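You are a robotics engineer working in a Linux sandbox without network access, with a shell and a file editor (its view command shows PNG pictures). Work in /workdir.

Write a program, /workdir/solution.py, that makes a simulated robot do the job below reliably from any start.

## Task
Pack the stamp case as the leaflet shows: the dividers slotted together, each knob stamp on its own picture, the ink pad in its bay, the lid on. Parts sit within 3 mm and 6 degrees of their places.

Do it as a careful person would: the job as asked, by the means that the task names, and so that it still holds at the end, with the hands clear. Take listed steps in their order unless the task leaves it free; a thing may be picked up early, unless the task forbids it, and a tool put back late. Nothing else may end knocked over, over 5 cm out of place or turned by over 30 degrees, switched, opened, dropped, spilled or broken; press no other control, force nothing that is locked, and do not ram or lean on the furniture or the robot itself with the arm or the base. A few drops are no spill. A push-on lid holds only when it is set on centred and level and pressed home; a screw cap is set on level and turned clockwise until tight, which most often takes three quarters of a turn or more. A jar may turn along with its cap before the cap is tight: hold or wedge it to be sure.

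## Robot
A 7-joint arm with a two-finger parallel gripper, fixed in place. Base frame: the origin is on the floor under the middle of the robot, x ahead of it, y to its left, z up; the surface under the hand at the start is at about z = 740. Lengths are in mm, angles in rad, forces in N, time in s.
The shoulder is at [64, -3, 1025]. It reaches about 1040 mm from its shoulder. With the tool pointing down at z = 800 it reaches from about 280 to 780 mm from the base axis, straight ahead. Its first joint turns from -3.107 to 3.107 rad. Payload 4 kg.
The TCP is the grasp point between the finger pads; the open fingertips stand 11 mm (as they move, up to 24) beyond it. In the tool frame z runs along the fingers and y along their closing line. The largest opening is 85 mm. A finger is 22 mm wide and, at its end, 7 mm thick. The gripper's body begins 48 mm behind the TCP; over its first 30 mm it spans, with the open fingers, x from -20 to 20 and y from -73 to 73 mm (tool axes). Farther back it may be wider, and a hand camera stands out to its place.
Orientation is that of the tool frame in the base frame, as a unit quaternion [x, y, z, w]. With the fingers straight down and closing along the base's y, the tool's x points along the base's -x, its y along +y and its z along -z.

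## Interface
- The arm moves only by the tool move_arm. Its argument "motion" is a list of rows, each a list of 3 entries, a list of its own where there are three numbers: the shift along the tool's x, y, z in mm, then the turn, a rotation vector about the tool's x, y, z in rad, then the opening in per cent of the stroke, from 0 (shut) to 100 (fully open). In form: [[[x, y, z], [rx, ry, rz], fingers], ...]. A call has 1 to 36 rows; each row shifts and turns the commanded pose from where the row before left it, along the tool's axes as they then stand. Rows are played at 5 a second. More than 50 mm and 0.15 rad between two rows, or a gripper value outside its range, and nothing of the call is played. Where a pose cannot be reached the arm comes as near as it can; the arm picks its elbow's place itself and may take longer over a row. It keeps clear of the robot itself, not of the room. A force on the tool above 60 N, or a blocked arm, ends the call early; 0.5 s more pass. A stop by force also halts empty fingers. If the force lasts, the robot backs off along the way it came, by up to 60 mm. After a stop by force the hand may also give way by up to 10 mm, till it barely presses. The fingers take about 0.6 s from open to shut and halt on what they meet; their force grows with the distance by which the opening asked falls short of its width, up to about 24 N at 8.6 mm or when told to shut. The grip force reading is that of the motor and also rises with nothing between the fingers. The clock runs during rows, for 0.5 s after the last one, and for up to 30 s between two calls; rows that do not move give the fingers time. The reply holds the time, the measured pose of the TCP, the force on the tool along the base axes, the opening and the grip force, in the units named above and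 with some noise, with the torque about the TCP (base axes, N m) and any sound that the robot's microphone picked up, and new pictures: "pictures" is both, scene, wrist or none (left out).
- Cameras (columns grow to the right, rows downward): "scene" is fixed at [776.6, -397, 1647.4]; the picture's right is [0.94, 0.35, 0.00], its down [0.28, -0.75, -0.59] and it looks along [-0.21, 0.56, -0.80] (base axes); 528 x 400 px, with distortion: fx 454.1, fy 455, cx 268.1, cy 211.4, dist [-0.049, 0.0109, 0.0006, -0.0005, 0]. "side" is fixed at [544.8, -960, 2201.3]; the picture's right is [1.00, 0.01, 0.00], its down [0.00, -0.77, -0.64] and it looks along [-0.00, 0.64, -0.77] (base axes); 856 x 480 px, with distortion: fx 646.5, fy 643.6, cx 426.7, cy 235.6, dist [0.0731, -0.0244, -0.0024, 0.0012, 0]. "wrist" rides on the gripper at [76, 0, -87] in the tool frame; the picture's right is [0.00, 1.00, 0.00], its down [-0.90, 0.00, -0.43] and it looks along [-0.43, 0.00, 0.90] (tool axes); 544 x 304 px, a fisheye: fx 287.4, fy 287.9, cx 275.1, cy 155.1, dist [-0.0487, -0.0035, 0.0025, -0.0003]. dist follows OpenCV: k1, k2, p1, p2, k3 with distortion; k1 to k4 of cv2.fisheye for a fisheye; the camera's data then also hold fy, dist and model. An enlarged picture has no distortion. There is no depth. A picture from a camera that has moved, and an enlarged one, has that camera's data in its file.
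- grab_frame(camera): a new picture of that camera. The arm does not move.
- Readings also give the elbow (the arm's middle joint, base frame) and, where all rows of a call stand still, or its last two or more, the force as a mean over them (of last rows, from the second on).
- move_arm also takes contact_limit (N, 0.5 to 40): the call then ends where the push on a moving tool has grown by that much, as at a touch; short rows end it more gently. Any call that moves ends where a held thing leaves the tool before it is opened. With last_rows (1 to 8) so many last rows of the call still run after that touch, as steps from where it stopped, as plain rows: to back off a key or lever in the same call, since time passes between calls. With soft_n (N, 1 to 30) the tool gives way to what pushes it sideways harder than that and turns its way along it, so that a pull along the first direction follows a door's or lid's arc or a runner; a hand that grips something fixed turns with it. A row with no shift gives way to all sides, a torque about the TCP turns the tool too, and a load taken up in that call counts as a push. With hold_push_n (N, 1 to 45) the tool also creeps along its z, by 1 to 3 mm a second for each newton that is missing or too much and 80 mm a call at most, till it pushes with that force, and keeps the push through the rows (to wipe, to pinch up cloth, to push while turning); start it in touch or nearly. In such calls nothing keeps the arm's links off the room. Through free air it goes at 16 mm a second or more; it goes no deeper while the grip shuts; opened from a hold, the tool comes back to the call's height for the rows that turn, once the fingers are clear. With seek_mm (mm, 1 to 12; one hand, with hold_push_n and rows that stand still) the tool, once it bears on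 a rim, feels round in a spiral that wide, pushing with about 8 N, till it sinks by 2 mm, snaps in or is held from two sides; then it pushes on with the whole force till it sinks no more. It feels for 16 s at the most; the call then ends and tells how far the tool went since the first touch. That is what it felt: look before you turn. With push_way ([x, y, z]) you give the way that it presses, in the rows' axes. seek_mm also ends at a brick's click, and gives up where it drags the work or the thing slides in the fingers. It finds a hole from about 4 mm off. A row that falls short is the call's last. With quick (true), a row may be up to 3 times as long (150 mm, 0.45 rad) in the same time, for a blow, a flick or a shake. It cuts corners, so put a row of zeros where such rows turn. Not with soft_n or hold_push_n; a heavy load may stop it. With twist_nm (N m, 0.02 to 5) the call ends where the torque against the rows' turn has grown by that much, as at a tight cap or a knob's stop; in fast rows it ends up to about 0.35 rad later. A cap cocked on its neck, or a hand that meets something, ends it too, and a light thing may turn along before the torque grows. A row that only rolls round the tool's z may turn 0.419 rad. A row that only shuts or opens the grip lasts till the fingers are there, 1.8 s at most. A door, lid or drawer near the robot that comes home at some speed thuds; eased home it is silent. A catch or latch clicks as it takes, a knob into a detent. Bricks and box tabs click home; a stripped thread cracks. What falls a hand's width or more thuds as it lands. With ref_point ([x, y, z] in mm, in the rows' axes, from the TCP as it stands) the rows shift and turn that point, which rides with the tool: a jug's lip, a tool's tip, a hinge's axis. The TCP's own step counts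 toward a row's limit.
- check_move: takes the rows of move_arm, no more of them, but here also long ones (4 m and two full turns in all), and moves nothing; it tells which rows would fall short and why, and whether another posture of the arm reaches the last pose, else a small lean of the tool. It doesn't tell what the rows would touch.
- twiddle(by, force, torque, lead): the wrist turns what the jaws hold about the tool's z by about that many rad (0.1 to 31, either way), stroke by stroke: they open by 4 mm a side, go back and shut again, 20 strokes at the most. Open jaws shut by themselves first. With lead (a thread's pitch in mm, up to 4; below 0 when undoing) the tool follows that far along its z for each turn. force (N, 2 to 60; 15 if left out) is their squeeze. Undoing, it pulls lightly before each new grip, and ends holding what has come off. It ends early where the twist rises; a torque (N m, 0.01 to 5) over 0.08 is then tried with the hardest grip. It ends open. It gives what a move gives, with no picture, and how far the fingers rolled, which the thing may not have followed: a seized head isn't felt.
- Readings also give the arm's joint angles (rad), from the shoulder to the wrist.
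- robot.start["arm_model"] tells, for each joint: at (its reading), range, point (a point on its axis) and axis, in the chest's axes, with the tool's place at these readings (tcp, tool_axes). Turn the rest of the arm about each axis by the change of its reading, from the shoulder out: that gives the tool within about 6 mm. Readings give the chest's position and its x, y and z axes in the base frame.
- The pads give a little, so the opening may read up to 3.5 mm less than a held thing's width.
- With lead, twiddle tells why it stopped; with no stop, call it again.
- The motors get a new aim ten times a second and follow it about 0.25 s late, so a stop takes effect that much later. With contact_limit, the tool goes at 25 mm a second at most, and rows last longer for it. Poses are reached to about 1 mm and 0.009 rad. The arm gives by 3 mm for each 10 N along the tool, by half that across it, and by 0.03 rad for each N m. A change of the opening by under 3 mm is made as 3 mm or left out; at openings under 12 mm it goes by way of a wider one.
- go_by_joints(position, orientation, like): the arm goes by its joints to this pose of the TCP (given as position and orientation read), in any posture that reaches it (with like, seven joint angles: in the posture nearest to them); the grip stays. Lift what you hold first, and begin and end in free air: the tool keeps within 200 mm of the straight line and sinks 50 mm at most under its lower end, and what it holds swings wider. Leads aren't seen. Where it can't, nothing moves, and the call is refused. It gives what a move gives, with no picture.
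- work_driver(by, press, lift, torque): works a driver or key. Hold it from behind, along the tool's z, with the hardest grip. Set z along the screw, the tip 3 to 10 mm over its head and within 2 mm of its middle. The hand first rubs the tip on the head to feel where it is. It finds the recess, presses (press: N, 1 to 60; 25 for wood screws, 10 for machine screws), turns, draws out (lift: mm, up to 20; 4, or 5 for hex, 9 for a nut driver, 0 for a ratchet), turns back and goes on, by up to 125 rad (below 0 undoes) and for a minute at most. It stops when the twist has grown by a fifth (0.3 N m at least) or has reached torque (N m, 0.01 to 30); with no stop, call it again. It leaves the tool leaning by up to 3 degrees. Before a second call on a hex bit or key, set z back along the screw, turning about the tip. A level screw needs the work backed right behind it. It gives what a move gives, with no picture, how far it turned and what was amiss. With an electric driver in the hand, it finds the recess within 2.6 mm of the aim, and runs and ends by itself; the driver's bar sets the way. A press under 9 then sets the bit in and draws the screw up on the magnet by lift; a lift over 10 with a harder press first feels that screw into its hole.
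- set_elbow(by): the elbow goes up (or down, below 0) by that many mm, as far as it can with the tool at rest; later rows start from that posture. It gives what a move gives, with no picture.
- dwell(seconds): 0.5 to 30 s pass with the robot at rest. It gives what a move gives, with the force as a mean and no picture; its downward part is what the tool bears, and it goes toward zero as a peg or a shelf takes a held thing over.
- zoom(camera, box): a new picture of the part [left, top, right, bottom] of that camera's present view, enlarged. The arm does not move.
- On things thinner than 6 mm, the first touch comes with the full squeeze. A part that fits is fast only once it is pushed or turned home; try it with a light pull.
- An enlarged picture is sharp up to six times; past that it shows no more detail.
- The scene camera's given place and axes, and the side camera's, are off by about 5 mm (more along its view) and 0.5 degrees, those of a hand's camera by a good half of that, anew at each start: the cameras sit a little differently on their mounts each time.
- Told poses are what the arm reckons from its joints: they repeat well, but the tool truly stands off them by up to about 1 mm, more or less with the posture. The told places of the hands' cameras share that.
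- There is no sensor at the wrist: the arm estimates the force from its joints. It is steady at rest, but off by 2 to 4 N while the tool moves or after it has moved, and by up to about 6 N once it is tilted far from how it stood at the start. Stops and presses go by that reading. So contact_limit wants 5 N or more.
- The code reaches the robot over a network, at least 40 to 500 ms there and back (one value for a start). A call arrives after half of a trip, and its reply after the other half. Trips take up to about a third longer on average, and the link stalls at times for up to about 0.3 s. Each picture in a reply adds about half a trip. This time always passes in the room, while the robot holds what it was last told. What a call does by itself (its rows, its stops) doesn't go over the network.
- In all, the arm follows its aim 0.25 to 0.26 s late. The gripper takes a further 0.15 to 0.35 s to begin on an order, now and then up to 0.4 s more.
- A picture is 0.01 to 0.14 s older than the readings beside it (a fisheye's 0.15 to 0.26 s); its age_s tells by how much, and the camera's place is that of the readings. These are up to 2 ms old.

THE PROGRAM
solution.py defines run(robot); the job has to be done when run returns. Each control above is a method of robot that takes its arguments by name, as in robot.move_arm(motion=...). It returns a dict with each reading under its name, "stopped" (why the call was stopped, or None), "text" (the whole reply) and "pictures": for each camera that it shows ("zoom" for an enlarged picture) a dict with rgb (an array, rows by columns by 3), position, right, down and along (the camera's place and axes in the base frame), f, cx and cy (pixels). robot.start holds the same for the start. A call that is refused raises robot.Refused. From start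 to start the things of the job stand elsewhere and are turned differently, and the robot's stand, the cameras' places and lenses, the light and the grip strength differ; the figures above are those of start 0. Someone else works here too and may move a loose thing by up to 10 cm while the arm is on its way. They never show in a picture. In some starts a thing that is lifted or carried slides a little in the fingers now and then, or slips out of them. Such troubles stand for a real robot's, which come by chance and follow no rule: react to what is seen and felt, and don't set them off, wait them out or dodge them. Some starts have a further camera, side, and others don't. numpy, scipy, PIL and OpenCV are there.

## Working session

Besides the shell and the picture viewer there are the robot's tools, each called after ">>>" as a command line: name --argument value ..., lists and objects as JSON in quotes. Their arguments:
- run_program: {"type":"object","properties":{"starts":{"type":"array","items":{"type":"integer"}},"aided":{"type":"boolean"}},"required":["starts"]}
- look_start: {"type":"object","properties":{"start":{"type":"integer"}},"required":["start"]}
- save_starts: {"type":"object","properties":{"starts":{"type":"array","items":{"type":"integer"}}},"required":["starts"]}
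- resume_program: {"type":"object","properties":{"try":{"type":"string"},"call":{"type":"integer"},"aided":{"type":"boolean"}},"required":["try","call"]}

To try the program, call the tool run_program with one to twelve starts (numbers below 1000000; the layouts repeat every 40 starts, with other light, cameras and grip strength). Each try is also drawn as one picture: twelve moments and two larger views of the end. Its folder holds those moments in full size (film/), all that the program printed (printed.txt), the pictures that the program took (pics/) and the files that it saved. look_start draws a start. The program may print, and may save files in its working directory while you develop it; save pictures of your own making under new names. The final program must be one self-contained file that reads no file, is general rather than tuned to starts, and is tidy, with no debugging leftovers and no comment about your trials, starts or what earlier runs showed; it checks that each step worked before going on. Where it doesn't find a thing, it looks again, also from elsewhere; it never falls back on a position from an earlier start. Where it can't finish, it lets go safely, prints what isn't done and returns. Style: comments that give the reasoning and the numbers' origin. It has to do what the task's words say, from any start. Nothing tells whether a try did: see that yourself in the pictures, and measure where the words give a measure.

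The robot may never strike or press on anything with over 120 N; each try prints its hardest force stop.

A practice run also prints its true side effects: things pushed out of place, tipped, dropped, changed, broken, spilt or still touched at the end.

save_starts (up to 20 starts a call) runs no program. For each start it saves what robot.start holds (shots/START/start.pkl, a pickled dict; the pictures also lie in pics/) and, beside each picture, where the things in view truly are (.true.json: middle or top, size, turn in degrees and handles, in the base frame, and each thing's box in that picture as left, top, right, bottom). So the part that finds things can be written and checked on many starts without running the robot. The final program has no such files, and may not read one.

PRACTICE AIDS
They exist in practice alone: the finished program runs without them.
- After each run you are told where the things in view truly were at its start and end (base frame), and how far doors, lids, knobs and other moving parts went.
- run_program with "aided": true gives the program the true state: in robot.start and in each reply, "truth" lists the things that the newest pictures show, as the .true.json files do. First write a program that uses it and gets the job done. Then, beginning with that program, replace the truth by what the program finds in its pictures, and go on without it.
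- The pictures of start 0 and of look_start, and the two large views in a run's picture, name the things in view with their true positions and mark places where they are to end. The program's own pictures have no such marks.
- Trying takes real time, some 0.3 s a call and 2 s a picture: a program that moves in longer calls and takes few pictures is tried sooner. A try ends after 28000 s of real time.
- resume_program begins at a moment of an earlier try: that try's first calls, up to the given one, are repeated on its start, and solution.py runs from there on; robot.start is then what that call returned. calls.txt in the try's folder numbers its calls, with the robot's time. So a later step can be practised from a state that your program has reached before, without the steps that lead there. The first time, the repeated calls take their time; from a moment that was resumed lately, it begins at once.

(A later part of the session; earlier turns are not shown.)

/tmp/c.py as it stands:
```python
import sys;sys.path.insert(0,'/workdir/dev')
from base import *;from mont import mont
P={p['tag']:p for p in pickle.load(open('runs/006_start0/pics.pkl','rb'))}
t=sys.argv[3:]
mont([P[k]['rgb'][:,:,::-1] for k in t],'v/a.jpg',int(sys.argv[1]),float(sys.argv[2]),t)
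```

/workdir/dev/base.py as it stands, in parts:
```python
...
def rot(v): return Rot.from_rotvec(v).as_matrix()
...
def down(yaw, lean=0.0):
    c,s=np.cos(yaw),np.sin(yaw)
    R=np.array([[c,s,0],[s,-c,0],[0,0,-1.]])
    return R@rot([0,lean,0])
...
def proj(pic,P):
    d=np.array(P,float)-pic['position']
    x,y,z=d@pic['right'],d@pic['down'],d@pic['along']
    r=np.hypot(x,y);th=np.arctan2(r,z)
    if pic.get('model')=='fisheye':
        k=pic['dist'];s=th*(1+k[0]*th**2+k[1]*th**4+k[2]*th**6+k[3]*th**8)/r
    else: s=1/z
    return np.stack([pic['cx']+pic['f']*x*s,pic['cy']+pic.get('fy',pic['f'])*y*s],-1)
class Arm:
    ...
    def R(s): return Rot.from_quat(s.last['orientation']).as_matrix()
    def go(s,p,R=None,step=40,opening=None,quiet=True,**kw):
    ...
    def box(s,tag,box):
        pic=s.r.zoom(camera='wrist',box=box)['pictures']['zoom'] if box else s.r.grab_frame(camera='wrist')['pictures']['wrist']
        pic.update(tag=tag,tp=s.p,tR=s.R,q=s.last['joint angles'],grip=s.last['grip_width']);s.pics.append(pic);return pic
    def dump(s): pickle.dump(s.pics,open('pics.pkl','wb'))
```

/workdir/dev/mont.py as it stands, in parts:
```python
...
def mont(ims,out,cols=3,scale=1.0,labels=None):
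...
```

View /workdir/v/a.jpg

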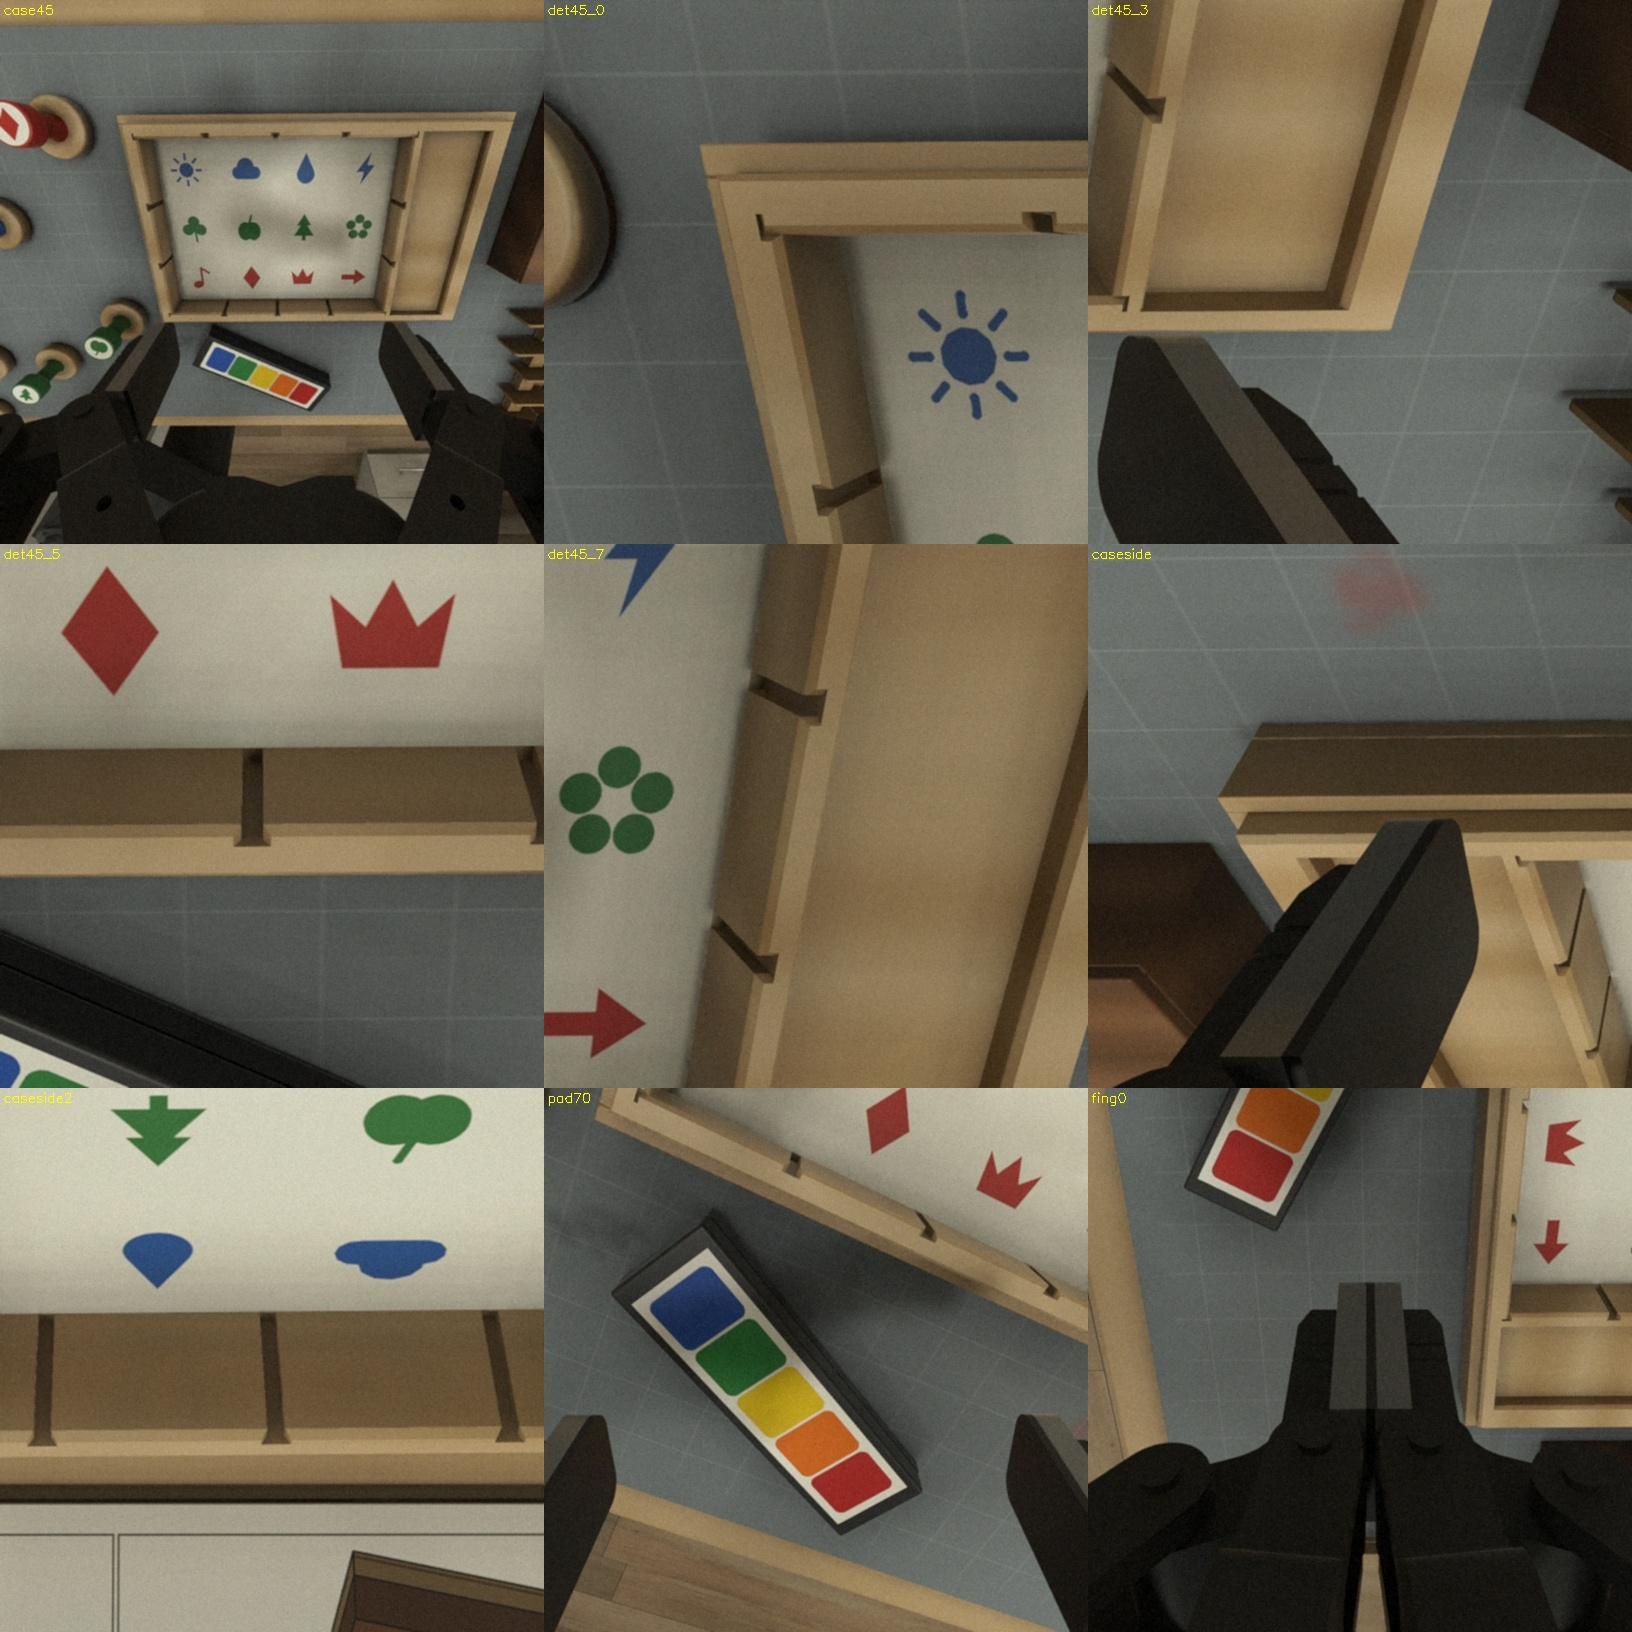

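```bash
cd /workdir; cat > dev/cal0.py <<'E'
import sys;sys.path.insert(0,'/workdir/dev')
from base import *;from mont import mont
from scipy.optimize import least_squares
P={p['tag']:p for p in pickle.load(open('/workdir/runs/006_start0/pics.pkl','rb'))}
def fix(p,x):
    q=dict(p);A=np.stack([p['right'],p['down'],p['along']],1)
    q['position']=p['position']+A@x[:3];A=A@rot(x[3:6])
    q['right'],q['down'],q['along']=A.T
    if len(x)>6: q['f']=p['f']*(1+x[6]); q['fy']=p['f']*(1+x[7])
    return q
def ortho(p,O,R,xr,yr,s):
    xs=np.arange(xr[0],xr[1]+1e-6,1/s);ys=np.arange(yr[1],yr[0]-1e-6,-1/s)
    X,Y=np.meshgrid(xs,ys);W=O+X[...,None]*R[:,0]+Y[...,None]*R[:,1]
    uv=proj(p,W).astype(np.float32)
    return cv2.remap(p['rgb'],uv[...,0],uv[...,1],cv2.INTER_CUBIC),X,Y
C=np.array([603,277,751.]);Rc=rot([0,0,-np.pi/4])
if __name__=='__main__':
    obs=[]
    tags=[t for t in P if t.startswith('card') or t in('case45','case135','case-45','case-135','raw')]
    for t in tags:
        for j in range(3):
            for i in range(4):
                O=C+Rc@[-28+46*(i-1.5),46*(1-j),0]
                im,X,Y=ortho(P[t],O,Rc,(-19,19),(-19,19),5)
                im=im.astype(float)+5
                c=[2,1,0][j]
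                m=im[...,c]/np.delete(im,c,2).max(2)
                m=(m>[1.15,1.15,1.7][j]).astype(np.uint8)
                d=cv2.dilate(m,np.ones((11,11)))>0
                ring=(cv2.dilate(m,np.ones((17,17)))>0)&~d
                g=im.mean(2)
                if m.sum()<500: continue
                w=np.clip((np.median(g[ring])-g)/(np.median(g[ring])-np.median(g[m>0]))*2-.5,0,1)*d
                W=O+Rc@[(w*X).sum()/w.sum(),(w*Y).sum()/w.sum(),0]
                obs.append((t,j*4+i,proj(P[t],W),w.sum()/25))
    med={k:np.median([o[3] for o in obs if o[1]==k]) for k in range(12)}
    obs=[o for o in obs if abs(o[3]/med[o[1]]-1)<.1];print(len(obs))
    for n in (6,8):
        def res(x):
            F={t:fix(P[t],x[:n]) for t in tags};W=np.c_[x[n+1:].reshape(12,2),np.full(12,x[n])]@Rc.T+C
            return np.concatenate([(proj(F[t],W[k])-uv)/P[t]['f']*250 for t,k,uv,_ in obs])
        x0=np.r_[np.zeros(n+1),np.array([[-28+46*(i-1.5),46*(1-j)] for j in range(3) for i in range(4)]).ravel()]
        s=least_squares(res,x0,loss='soft_l1',f_scale=.3);r=res(s.x).reshape(-1,2)
        print(np.round(s.x[:n+1],4),r.std(0));print(np.round(s.x[n+1:].reshape(12,2),2).tolist())
        for t in tags:
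            m=[o[0]==t for o in obs];print(t,sum(m),r[m].mean(0).round(2),r[m].std(0).round(2),P[t]['q'])
        np.save(f'/workdir/dev/cal{n}.npy',s.x[:n])
    p=P['card45'];A=np.stack([p['right'],p['down'],p['along']],1);print(p['tR'].T@A,p['tR'].T@(p['position']-p['tp']))
E
python3 dev/cal0.py; cat > /tmp/d.py <<'E'
import sys;sys.path.insert(0,'/workdir/dev')
from base import *
L=[]
for i in range(40):
    s=pickle.load(open(f'shots/{i}/start.pkl','rb'));p=s['pictures']['wrist'];R=Rot.from_quat(s['orientation']).as_matrix()
    A=np.stack([p['right'],p['down'],p['along']],1)
    L.append(np.r_[R.T@(p['position']-s['position']),(R.T@A).T.ravel(),p['cx'],p['cy'],p['fy']])
print(np.mean(L,0).round(4),np.std(L,0).round(4))
L=[]
for p in pickle.load(open('/workdir/runs/006_start0/pics.pkl','rb')):
    A=np.stack([p['right'],p['down'],p['along']],1);R=p['tR']
    L.append(np.r_[R.T@(p['position']-p['tp']),(R.T@A).T.ravel(),A.T@(p['tp']-p['position'])])
print(np.mean(L,0).round(4),np.std(L,0).round(4))
E
python3 /tmp/d.py
```

```text
140
[ 6.87830e+00 -1.99674e+01  4.68921e+01  3.50000e-03 -3.50000e-02
  8.10000e-02 -5.04782e+01] [0.14439171 0.1719787 ]
[[-92.61, 53.07], [-46.06, 48.57], [0.5, 43.43], [47.38, 41.42], [-96.37, 6.91], [-49.92, 0.15], [-3.34, -2.3], [43.3, -5.46], [-101.43, -42.11], [-53.76, -44.38], [-7.33, -49.36], [40.21, -52.2]]
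card180 12 [0.05 0.01] [0.08 0.13] [0.48, 0.834, -0.044, 1.052, 0.035, 1.253, 2.621]
card135 12 [-0.14 -0.16] [0.09 0.08] [0.562, 0.82, 0.148, 1.086, -0.113, 1.244, 1.934]
case135 9 [0.06 0.05] [0.17 0.17] [0.562, 0.82, 0.148, 1.086, -0.113, 1.244, 1.934]
raw 8 [0.34 0.25] [0.14 0.12] [0.562, 0.82, 0.148, 1.086, -0.113, 1.244, 1.934]
card90 12 [-0.06 -0.04] [0.07 0.1 ] [0.649, 0.813, 0.333, 1.126, -0.258, 1.243, 1.243]
card45 12 [-0.05  0.01] [0.06 0.07] [0.756, 0.824, 0.531, 1.159, -0.4, 1.258, 0.536]
case45 8 [0.18 0.12] [0.08 0.16] [0.756, 0.824, 0.531, 1.159, -0.4, 1.258, 0.536]
card0 12 [0.02 0.05] [0.06 0.14] [0.846, 0.859, 0.712, 1.164, -0.538, 1.299, -0.175]
card-45 12 [-0.08 -0.07] [0.07 0.1 ] [0.897, 0.913, 0.85, 1.127, -0.651, 1.365, -0.918]
case-45 10 [-0.01  0.13] [0.14 0.12] [0.897, 0.913, 0.85, 1.127, -0.651, 1.365, -0.918]
card-90 12 [-0.05 -0.15] [0.11 0.16] [0.93, 0.972, 0.998, 1.094, -0.777, 1.433, -1.649]
card-135 12 [-0.02 -0.04] [0.04 0.13] [0.949, 1.026, 1.129, 1.075, -0.887, 1.494, -2.384]
case-135 9 [0.04 0.04] [0.04 0.23] [0.949, 1.026, 1.129, 1.075, -0.887, 1.494, -2.384]
[ 7.08910e+00 -2.27553e+01  4.02949e+01 -7.90000e-03 -3.39000e-02
  7.75000e-02  2.74000e-02  3.28000e-02 -4.94708e+01] [0.14539974 0.17017781]
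[[-92.45, 52.55], [-46.11, 48.23], [0.21, 43.29], [46.86, 41.46], [-96.0, 6.62], [-49.79, 0.06], [-3.45, -2.21], [42.96, -5.18], [-100.88, -42.17], [-53.45, -44.25], [-7.25, -49.04], [40.05, -51.69]]
card180 12 [0.05 0.01] [0.07 0.13] [0.48, 0.834, -0.044, 1.052, 0.035, 1.253, 2.621]
card135 12 [-0.14 -0.15] [0.1  0.07] [0.562, 0.82, 0.148, 1.086, -0.113, 1.244, 1.934]
case135 9 [0.06 0.06] [0.18 0.18] [0.562, 0.82, 0.148, 1.086, -0.113, 1.244, 1.934]
raw 8 [0.34 0.2 ] [0.15 0.17] [0.562, 0.82, 0.148, 1.086, -0.113, 1.244, 1.934]
card90 12 [-0.06 -0.03] [0.08 0.1 ] [0.649, 0.813, 0.333, 1.126, -0.258, 1.243, 1.243]
card45 12 [-0.05  0.01] [0.07 0.07] [0.756, 0.824, 0.531, 1.159, -0.4, 1.258, 0.536]
case45 8 [0.18 0.13] [0.09 0.17] [0.756, 0.824, 0.531, 1.159, -0.4, 1.258, 0.536]
card0 12 [0.02 0.04] [0.07 0.15] [0.846, 0.859, 0.712, 1.164, -0.538, 1.299, -0.175]
card-45 12 [-0.08 -0.07] [0.07 0.09] [0.897, 0.913, 0.85, 1.127, -0.651, 1.365, -0.918]
case-45 10 [-0.01  0.13] [0.14 0.12] [0.897, 0.913, 0.85, 1.127, -0.651, 1.365, -0.918]
card-90 12 [-0.05 -0.15] [0.11 0.15] [0.93, 0.972, 0.998, 1.094, -0.777, 1.433, -1.649]
card-135 12 [-0.02 -0.04] [0.03 0.14] [0.949, 1.026, 1.129, 1.075, -0.887, 1.494, -2.384]
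case-135 9 [0.04 0.04] [0.04 0.24] [0.949, 1.026, 1.129, 1.075, -0.887, 1.494, -2.384]
[[ 1.20897614e-03 -9.03558714e-01 -4.28324540e-01]
 [ 1.00006413e+00  9.20680924e-04  9.08378706e-04]
 [-4.63685380e-04 -4.28331288e-01  9.03592891e-01]] [ 75.70642544  -1.5692453  -87.03892587]
[ 7.59541e+01 -1.42460e+00 -8.67783e+01  0.00000e+00  1.00000e+00
  1.00000e-04 -9.02700e-01  1.00000e-04 -4.30300e-01 -4.30300e-01
 -1.00000e-04  9.02700e-01  2.75100e+02  1.55100e+02  2.87900e+02] [0.1647 0.1491 0.1603 0.0011 0.     0.0008 0.0005 0.001  0.001  0.001
 0.0009 0.0005 0.     0.     0.    ]
[ 7.593920e+01 -1.516900e+00 -8.680730e+01 -4.000000e-04  1.000000e+00
 -1.000000e-04 -9.026000e-01 -4.000000e-04 -4.305000e-01 -4.305000e-01
 -1.000000e-04  9.026000e-01  1.542900e+00  3.116980e+01  1.110441e+02] [0.2321 0.2365 0.1651 0.0012 0.     0.0017 0.0006 0.0009 0.0014 0.0013
 0.0018 0.0007 0.1992 0.1474 0.1631]
```

```bash
cd /workdir; python3 - <<'E'
s=open('dev/cal0.py').read()
s=s.replace("for t,k,uv,_ in obs])","for t,k,uv,_ in obs]+[x[:3]/2*.3,x[3:6]/.005*.3,[30*(x[n+1+14]-x[n+1]-138)],[30*(x[n+1+13]-x[n+1+15]-(x[n+1+13]-x[n+1+15]))]])").replace("for n in (6,8)","for n in (6,)").replace("        for t in tags:\n            m=","        for t in []:\n            m=")
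open('dev/cal0.py','w').write(s)
E
python3 dev/cal0.py; cat > /tmp/e.py <<'E'
import sys;sys.path.insert(0,'/workdir/dev')
from cal0 import *
x=np.load('dev/cal6.npy')
# height of planes by photo-consistency
def cons(tags,O,R,xr,yr,zs):
    out=[]
    for z in zs:
        ims=[]
        for t in tags:
            g=ortho(fix(P[t],x),np.r_[O[:2],z],R,xr,yr,5)[0].mean(2).astype(np.float32)
            g=cv2.GaussianBlur(g,(0,0),1);m=np.hypot(cv2.Sobel(g,5,1,0),cv2.Sobel(g,5,0,1));ims.append(m)
        out.append(np.prod(np.array(ims)**(2/len(ims)),0).mean())
    return [(round(float(zs[i]),1),int(out[i])) for i in range(1,len(zs)-1) if out[i]>out[i-1] and out[i]>out[i+1]]
for n,L in enumerate([(-110,60),(-110,-60),(110,60),(110,-60),(-25,68),(-25,-68),(-118,0),(66,0)]):
    print(L,cons([f'det{y}_{n}' for y in (135,45,-45,-135)],C+Rc@[L[0],L[1],0],Rc,(-26,26),(-26,26),np.arange(745,785,.25)))
ims=[]
for n,L in [(0,(-110,60)),(3,(110,-60)),(5,(-25,-68)),(7,(66,0))]:
  for y in (135,45,-45,-135):
    im=ortho(fix(P[f'det{y}_{n}'],x),C+Rc@[L[0],L[1],float(sys.argv[1])-751],Rc,(-27,27),(-27,27),7)[0][:,:,::-1].copy()
    for k in range(-25,26,5):
        im[0:6+6*(k==0),(k+27)*7]=255;im[(27-k)*7,0:6+6*(k==0)]=255
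    ims.append(im)
mont(ims,'v/a.jpg',4)
E
python3 /tmp/e.py 778
```

```text
140
[ 1.5143e+00  7.0110e-01  5.4051e+00  3.3000e-03  1.6000e-03  2.1000e-03
 -2.9000e-03] [0.18652144 0.18916857]
[[-95.72, 46.13], [-49.78, 45.73], [-3.78, 44.68], [42.28, 46.73], [-95.48, 0.64], [-49.43, -2.0], [-3.63, -0.38], [42.28, 0.49], [-96.25, -47.79], [-49.39, -45.92], [-3.53, -46.82], [43.25, -45.53]]
[[ 1.20897614e-03 -9.03558714e-01 -4.28324540e-01]
 [ 1.00006413e+00  9.20680924e-04  9.08378706e-04]
 [-4.63685380e-04 -4.28331288e-01  9.03592891e-01]] [ 75.70642544  -1.5692453  -87.03892587]
(-110, 60) [(747.2, 194), (751.2, 575), (755.2, 185), (765.8, 116), (769.0, 117), (770.0, 115), (772.8, 120), (777.2, 164), (781.8, 101)]
(-110, -60) [(746.0, 125), (751.2, 405), (755.2, 120), (757.2, 113), (767.8, 117), (768.2, 118), (776.8, 177), (781.8, 87)]
(110, 60) []
(110, -60) []
(-25, 68) [(745.5, 93), (751.2, 333), (759.0, 90), (768.8, 107), (777.2, 133), (781.5, 84)]
(-25, -68) [(751.2, 430), (758.8, 102), (768.5, 136), (777.0, 158), (782.5, 85)]
(-118, 0) [(745.2, 56), (751.2, 393), (760.5, 60), (766.5, 41), (773.2, 36), (773.8, 36), (775.2, 36), (777.0, 36), (778.8, 36), (780.5, 37), (783.8, 43)]
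(66, 0) [(751.2, 531), (765.0, 62), (773.2, 38), (780.8, 43), (784.5, 66)]
```

```bash
cd /workdir; sed -i 's/^    print(L,cons/    0 and print(L,cons/' /tmp/e.py; python3 /tmp/e.py 777.1
```

```text
(no output)
```

View /workdir/v/a.jpg

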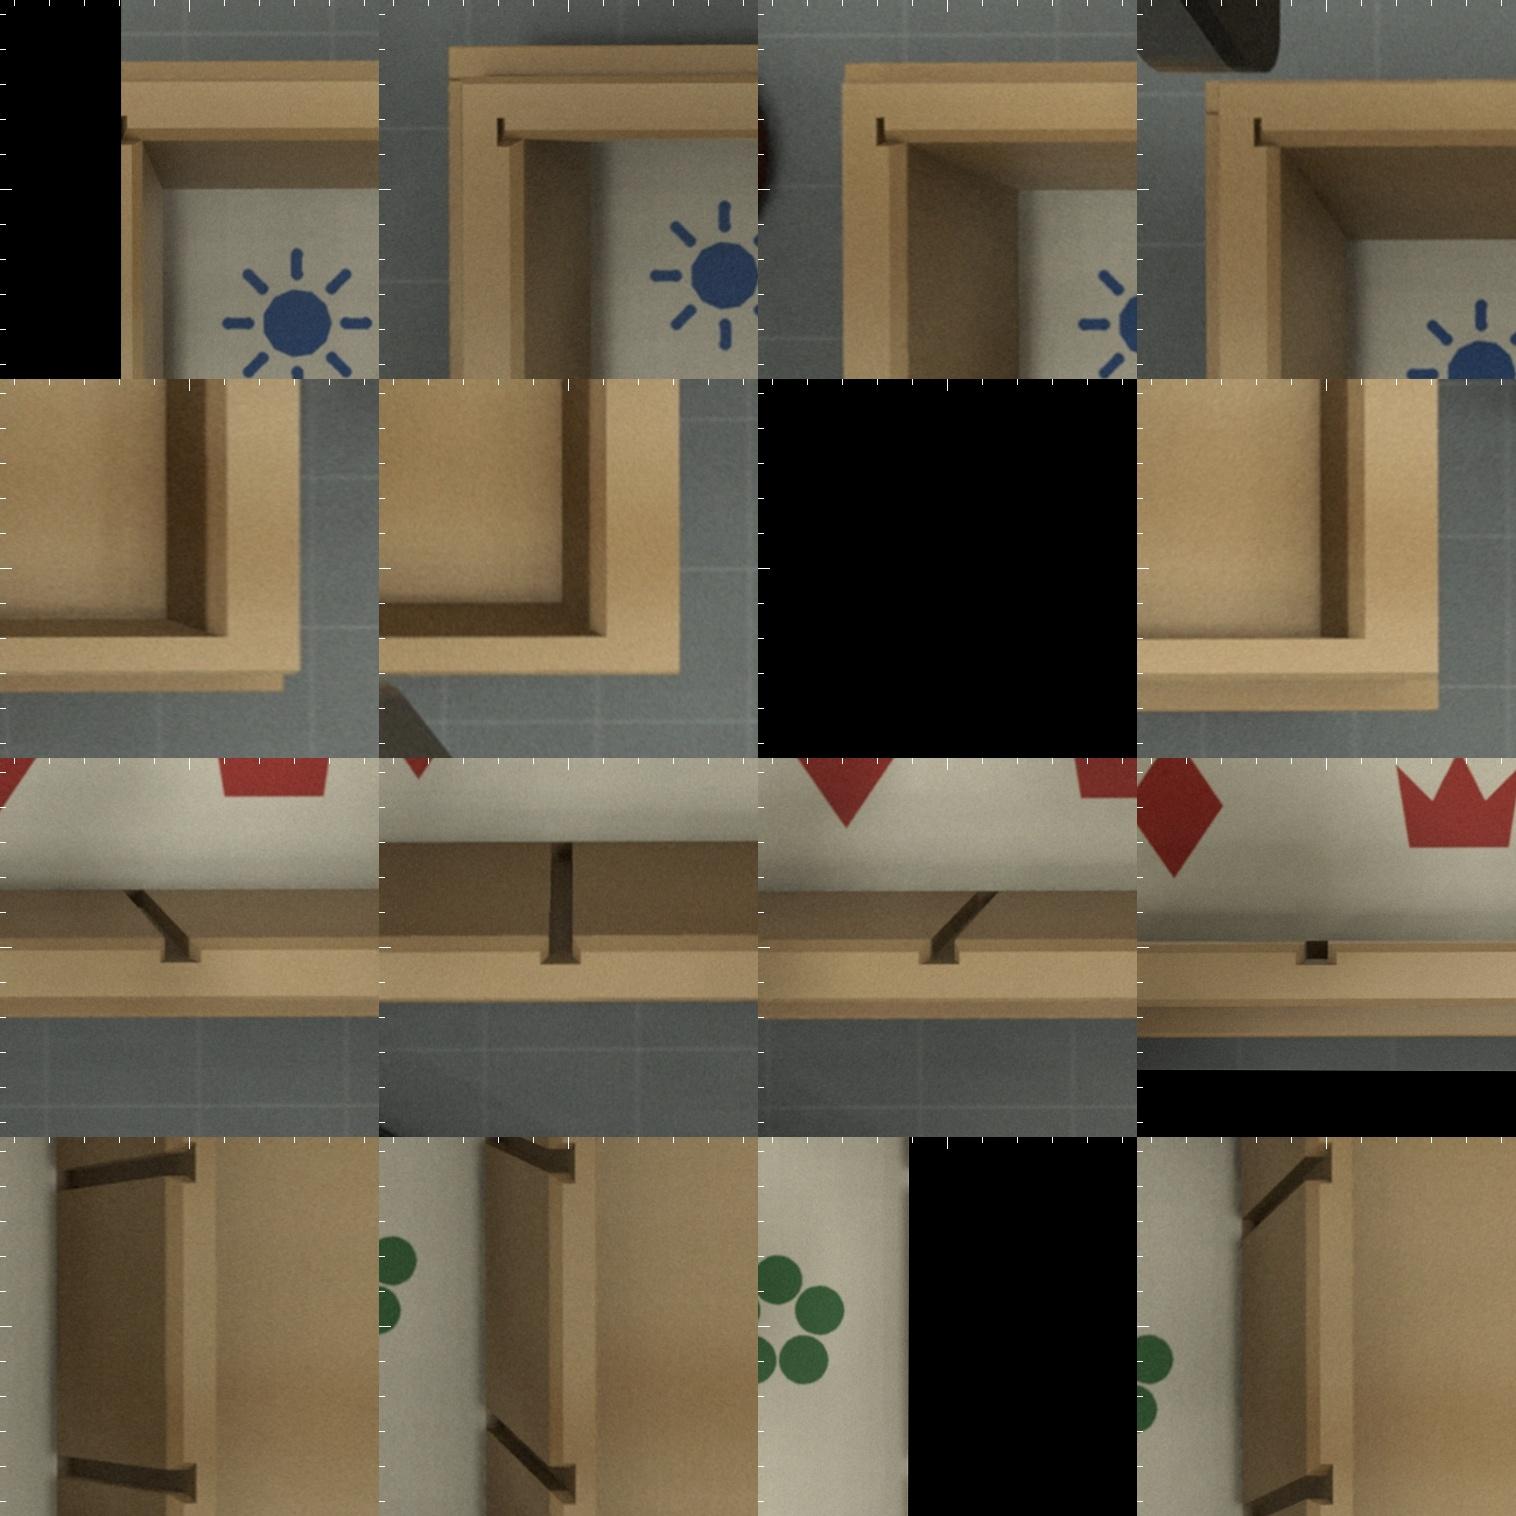

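```bash
cd /workdir; python3 /tmp/c.py 3 1 rack135 rack45 rack-135 rackd135 lid-135 lid-45 lid135 lidd-135 fing0z
```

```text
(no output)
```

View /workdir/v/a.jpg

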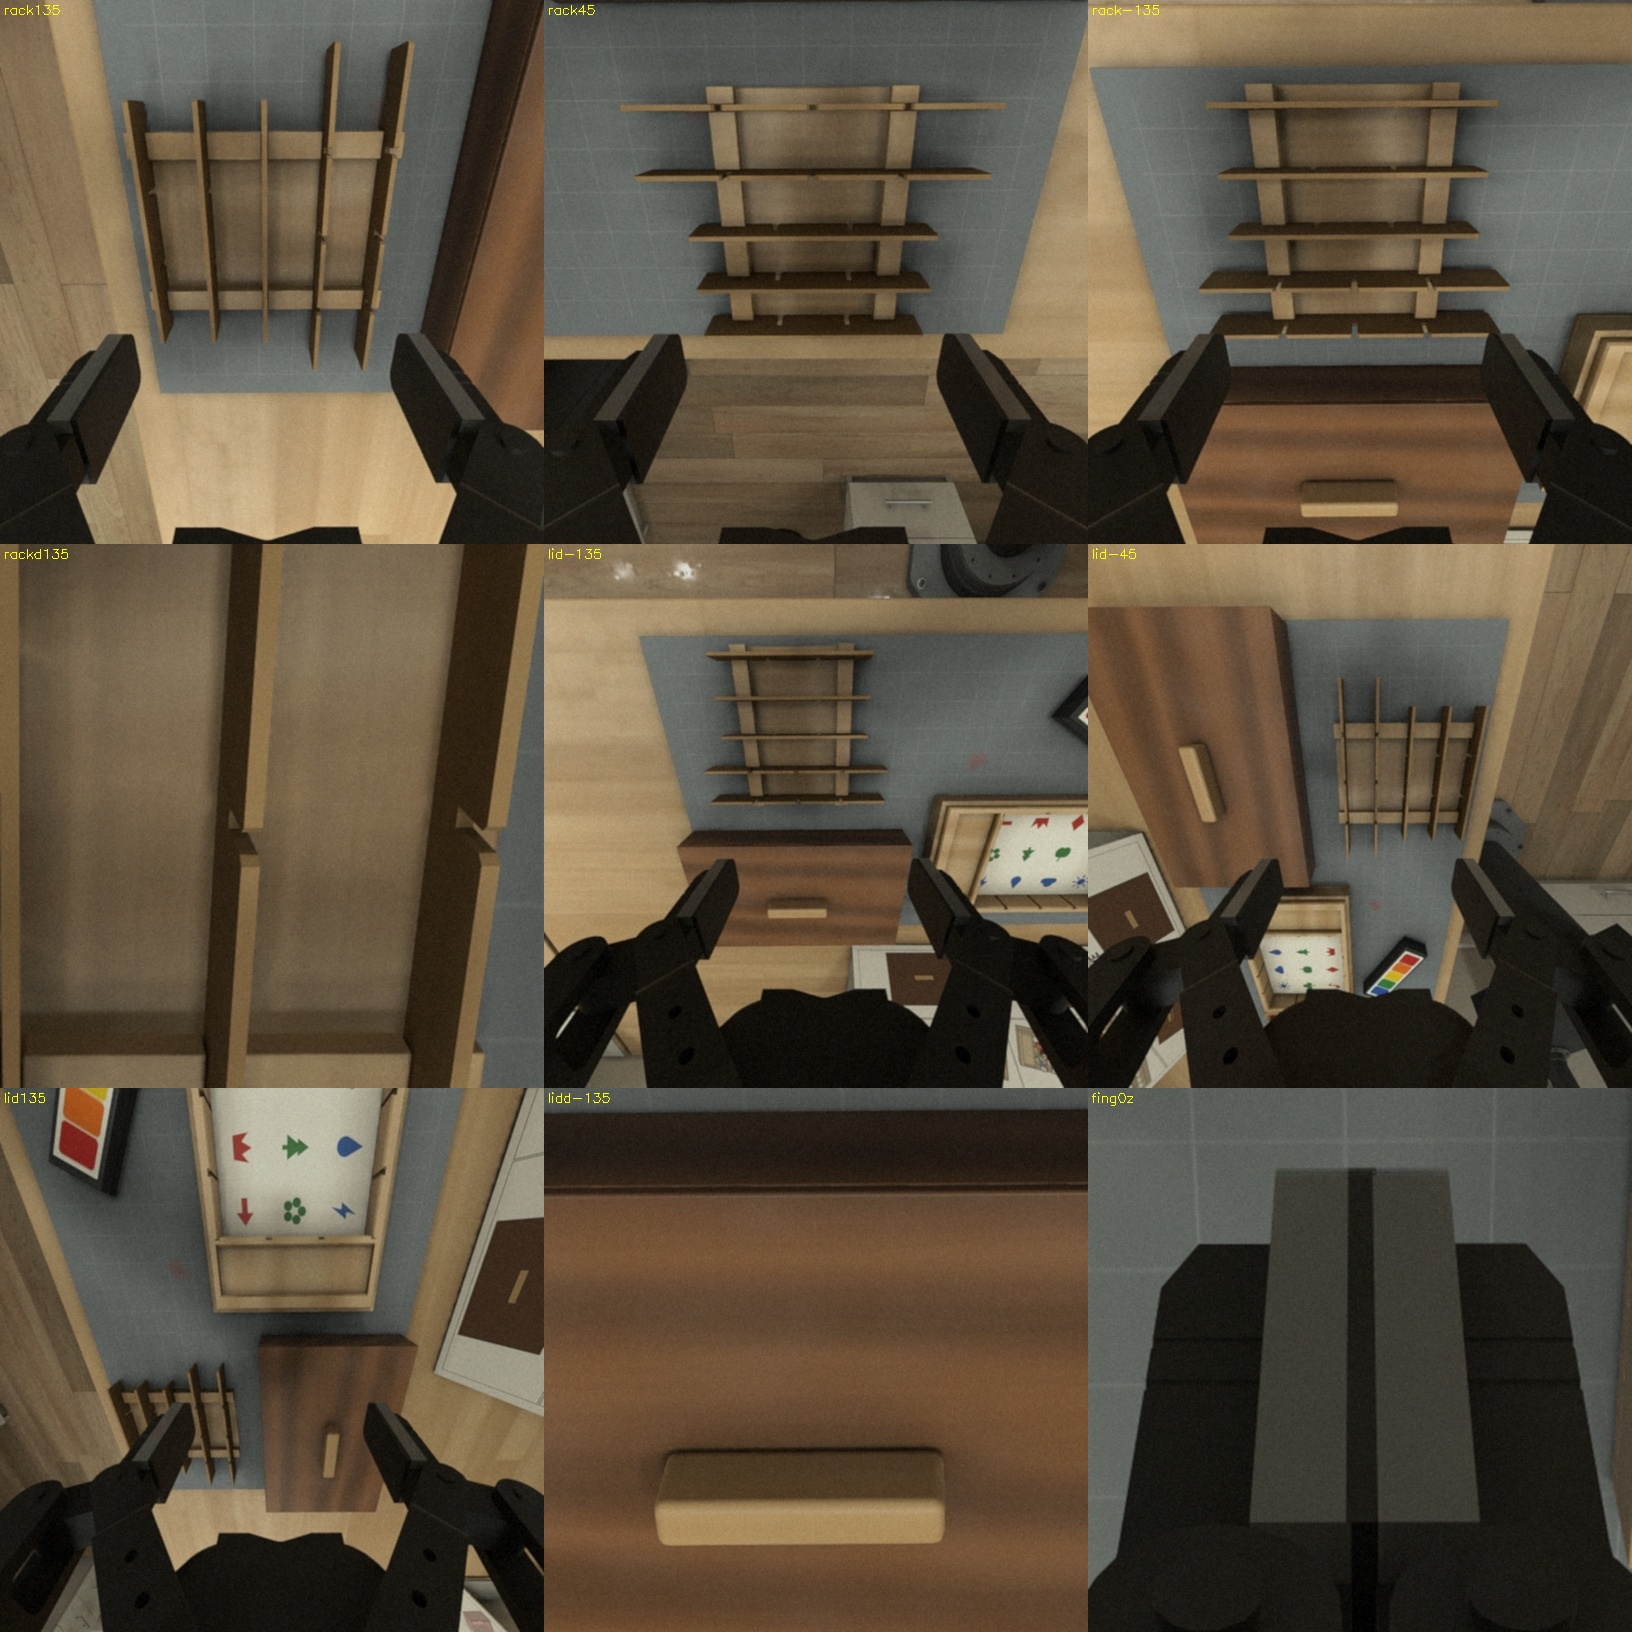

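```bash
cd /workdir
cat dev/base.py > solution.py; cat >> solution.py <<'E'
def run(robot):
    a=Arm(robot)
    print(cv2.__version__,cv2.createLineSegmentDetector())
    s=robot.start['pictures']['scene'];m=s['position']+s['along']*(740-s['position'][2])/s['along'][2]
    az=np.arctan2(m[1],m[0]-60);print(np.degrees(az))
    for k in range(-3,4):
        b=az+k*0.36
        a.go([60+590*np.cos(b),590*np.sin(b),1070],down(b,0.5));a.box(f's{k}',[100,0,444,304])
    print(a.last['joint angles'])
    a.dump()
E
```

```text
(no output)
```

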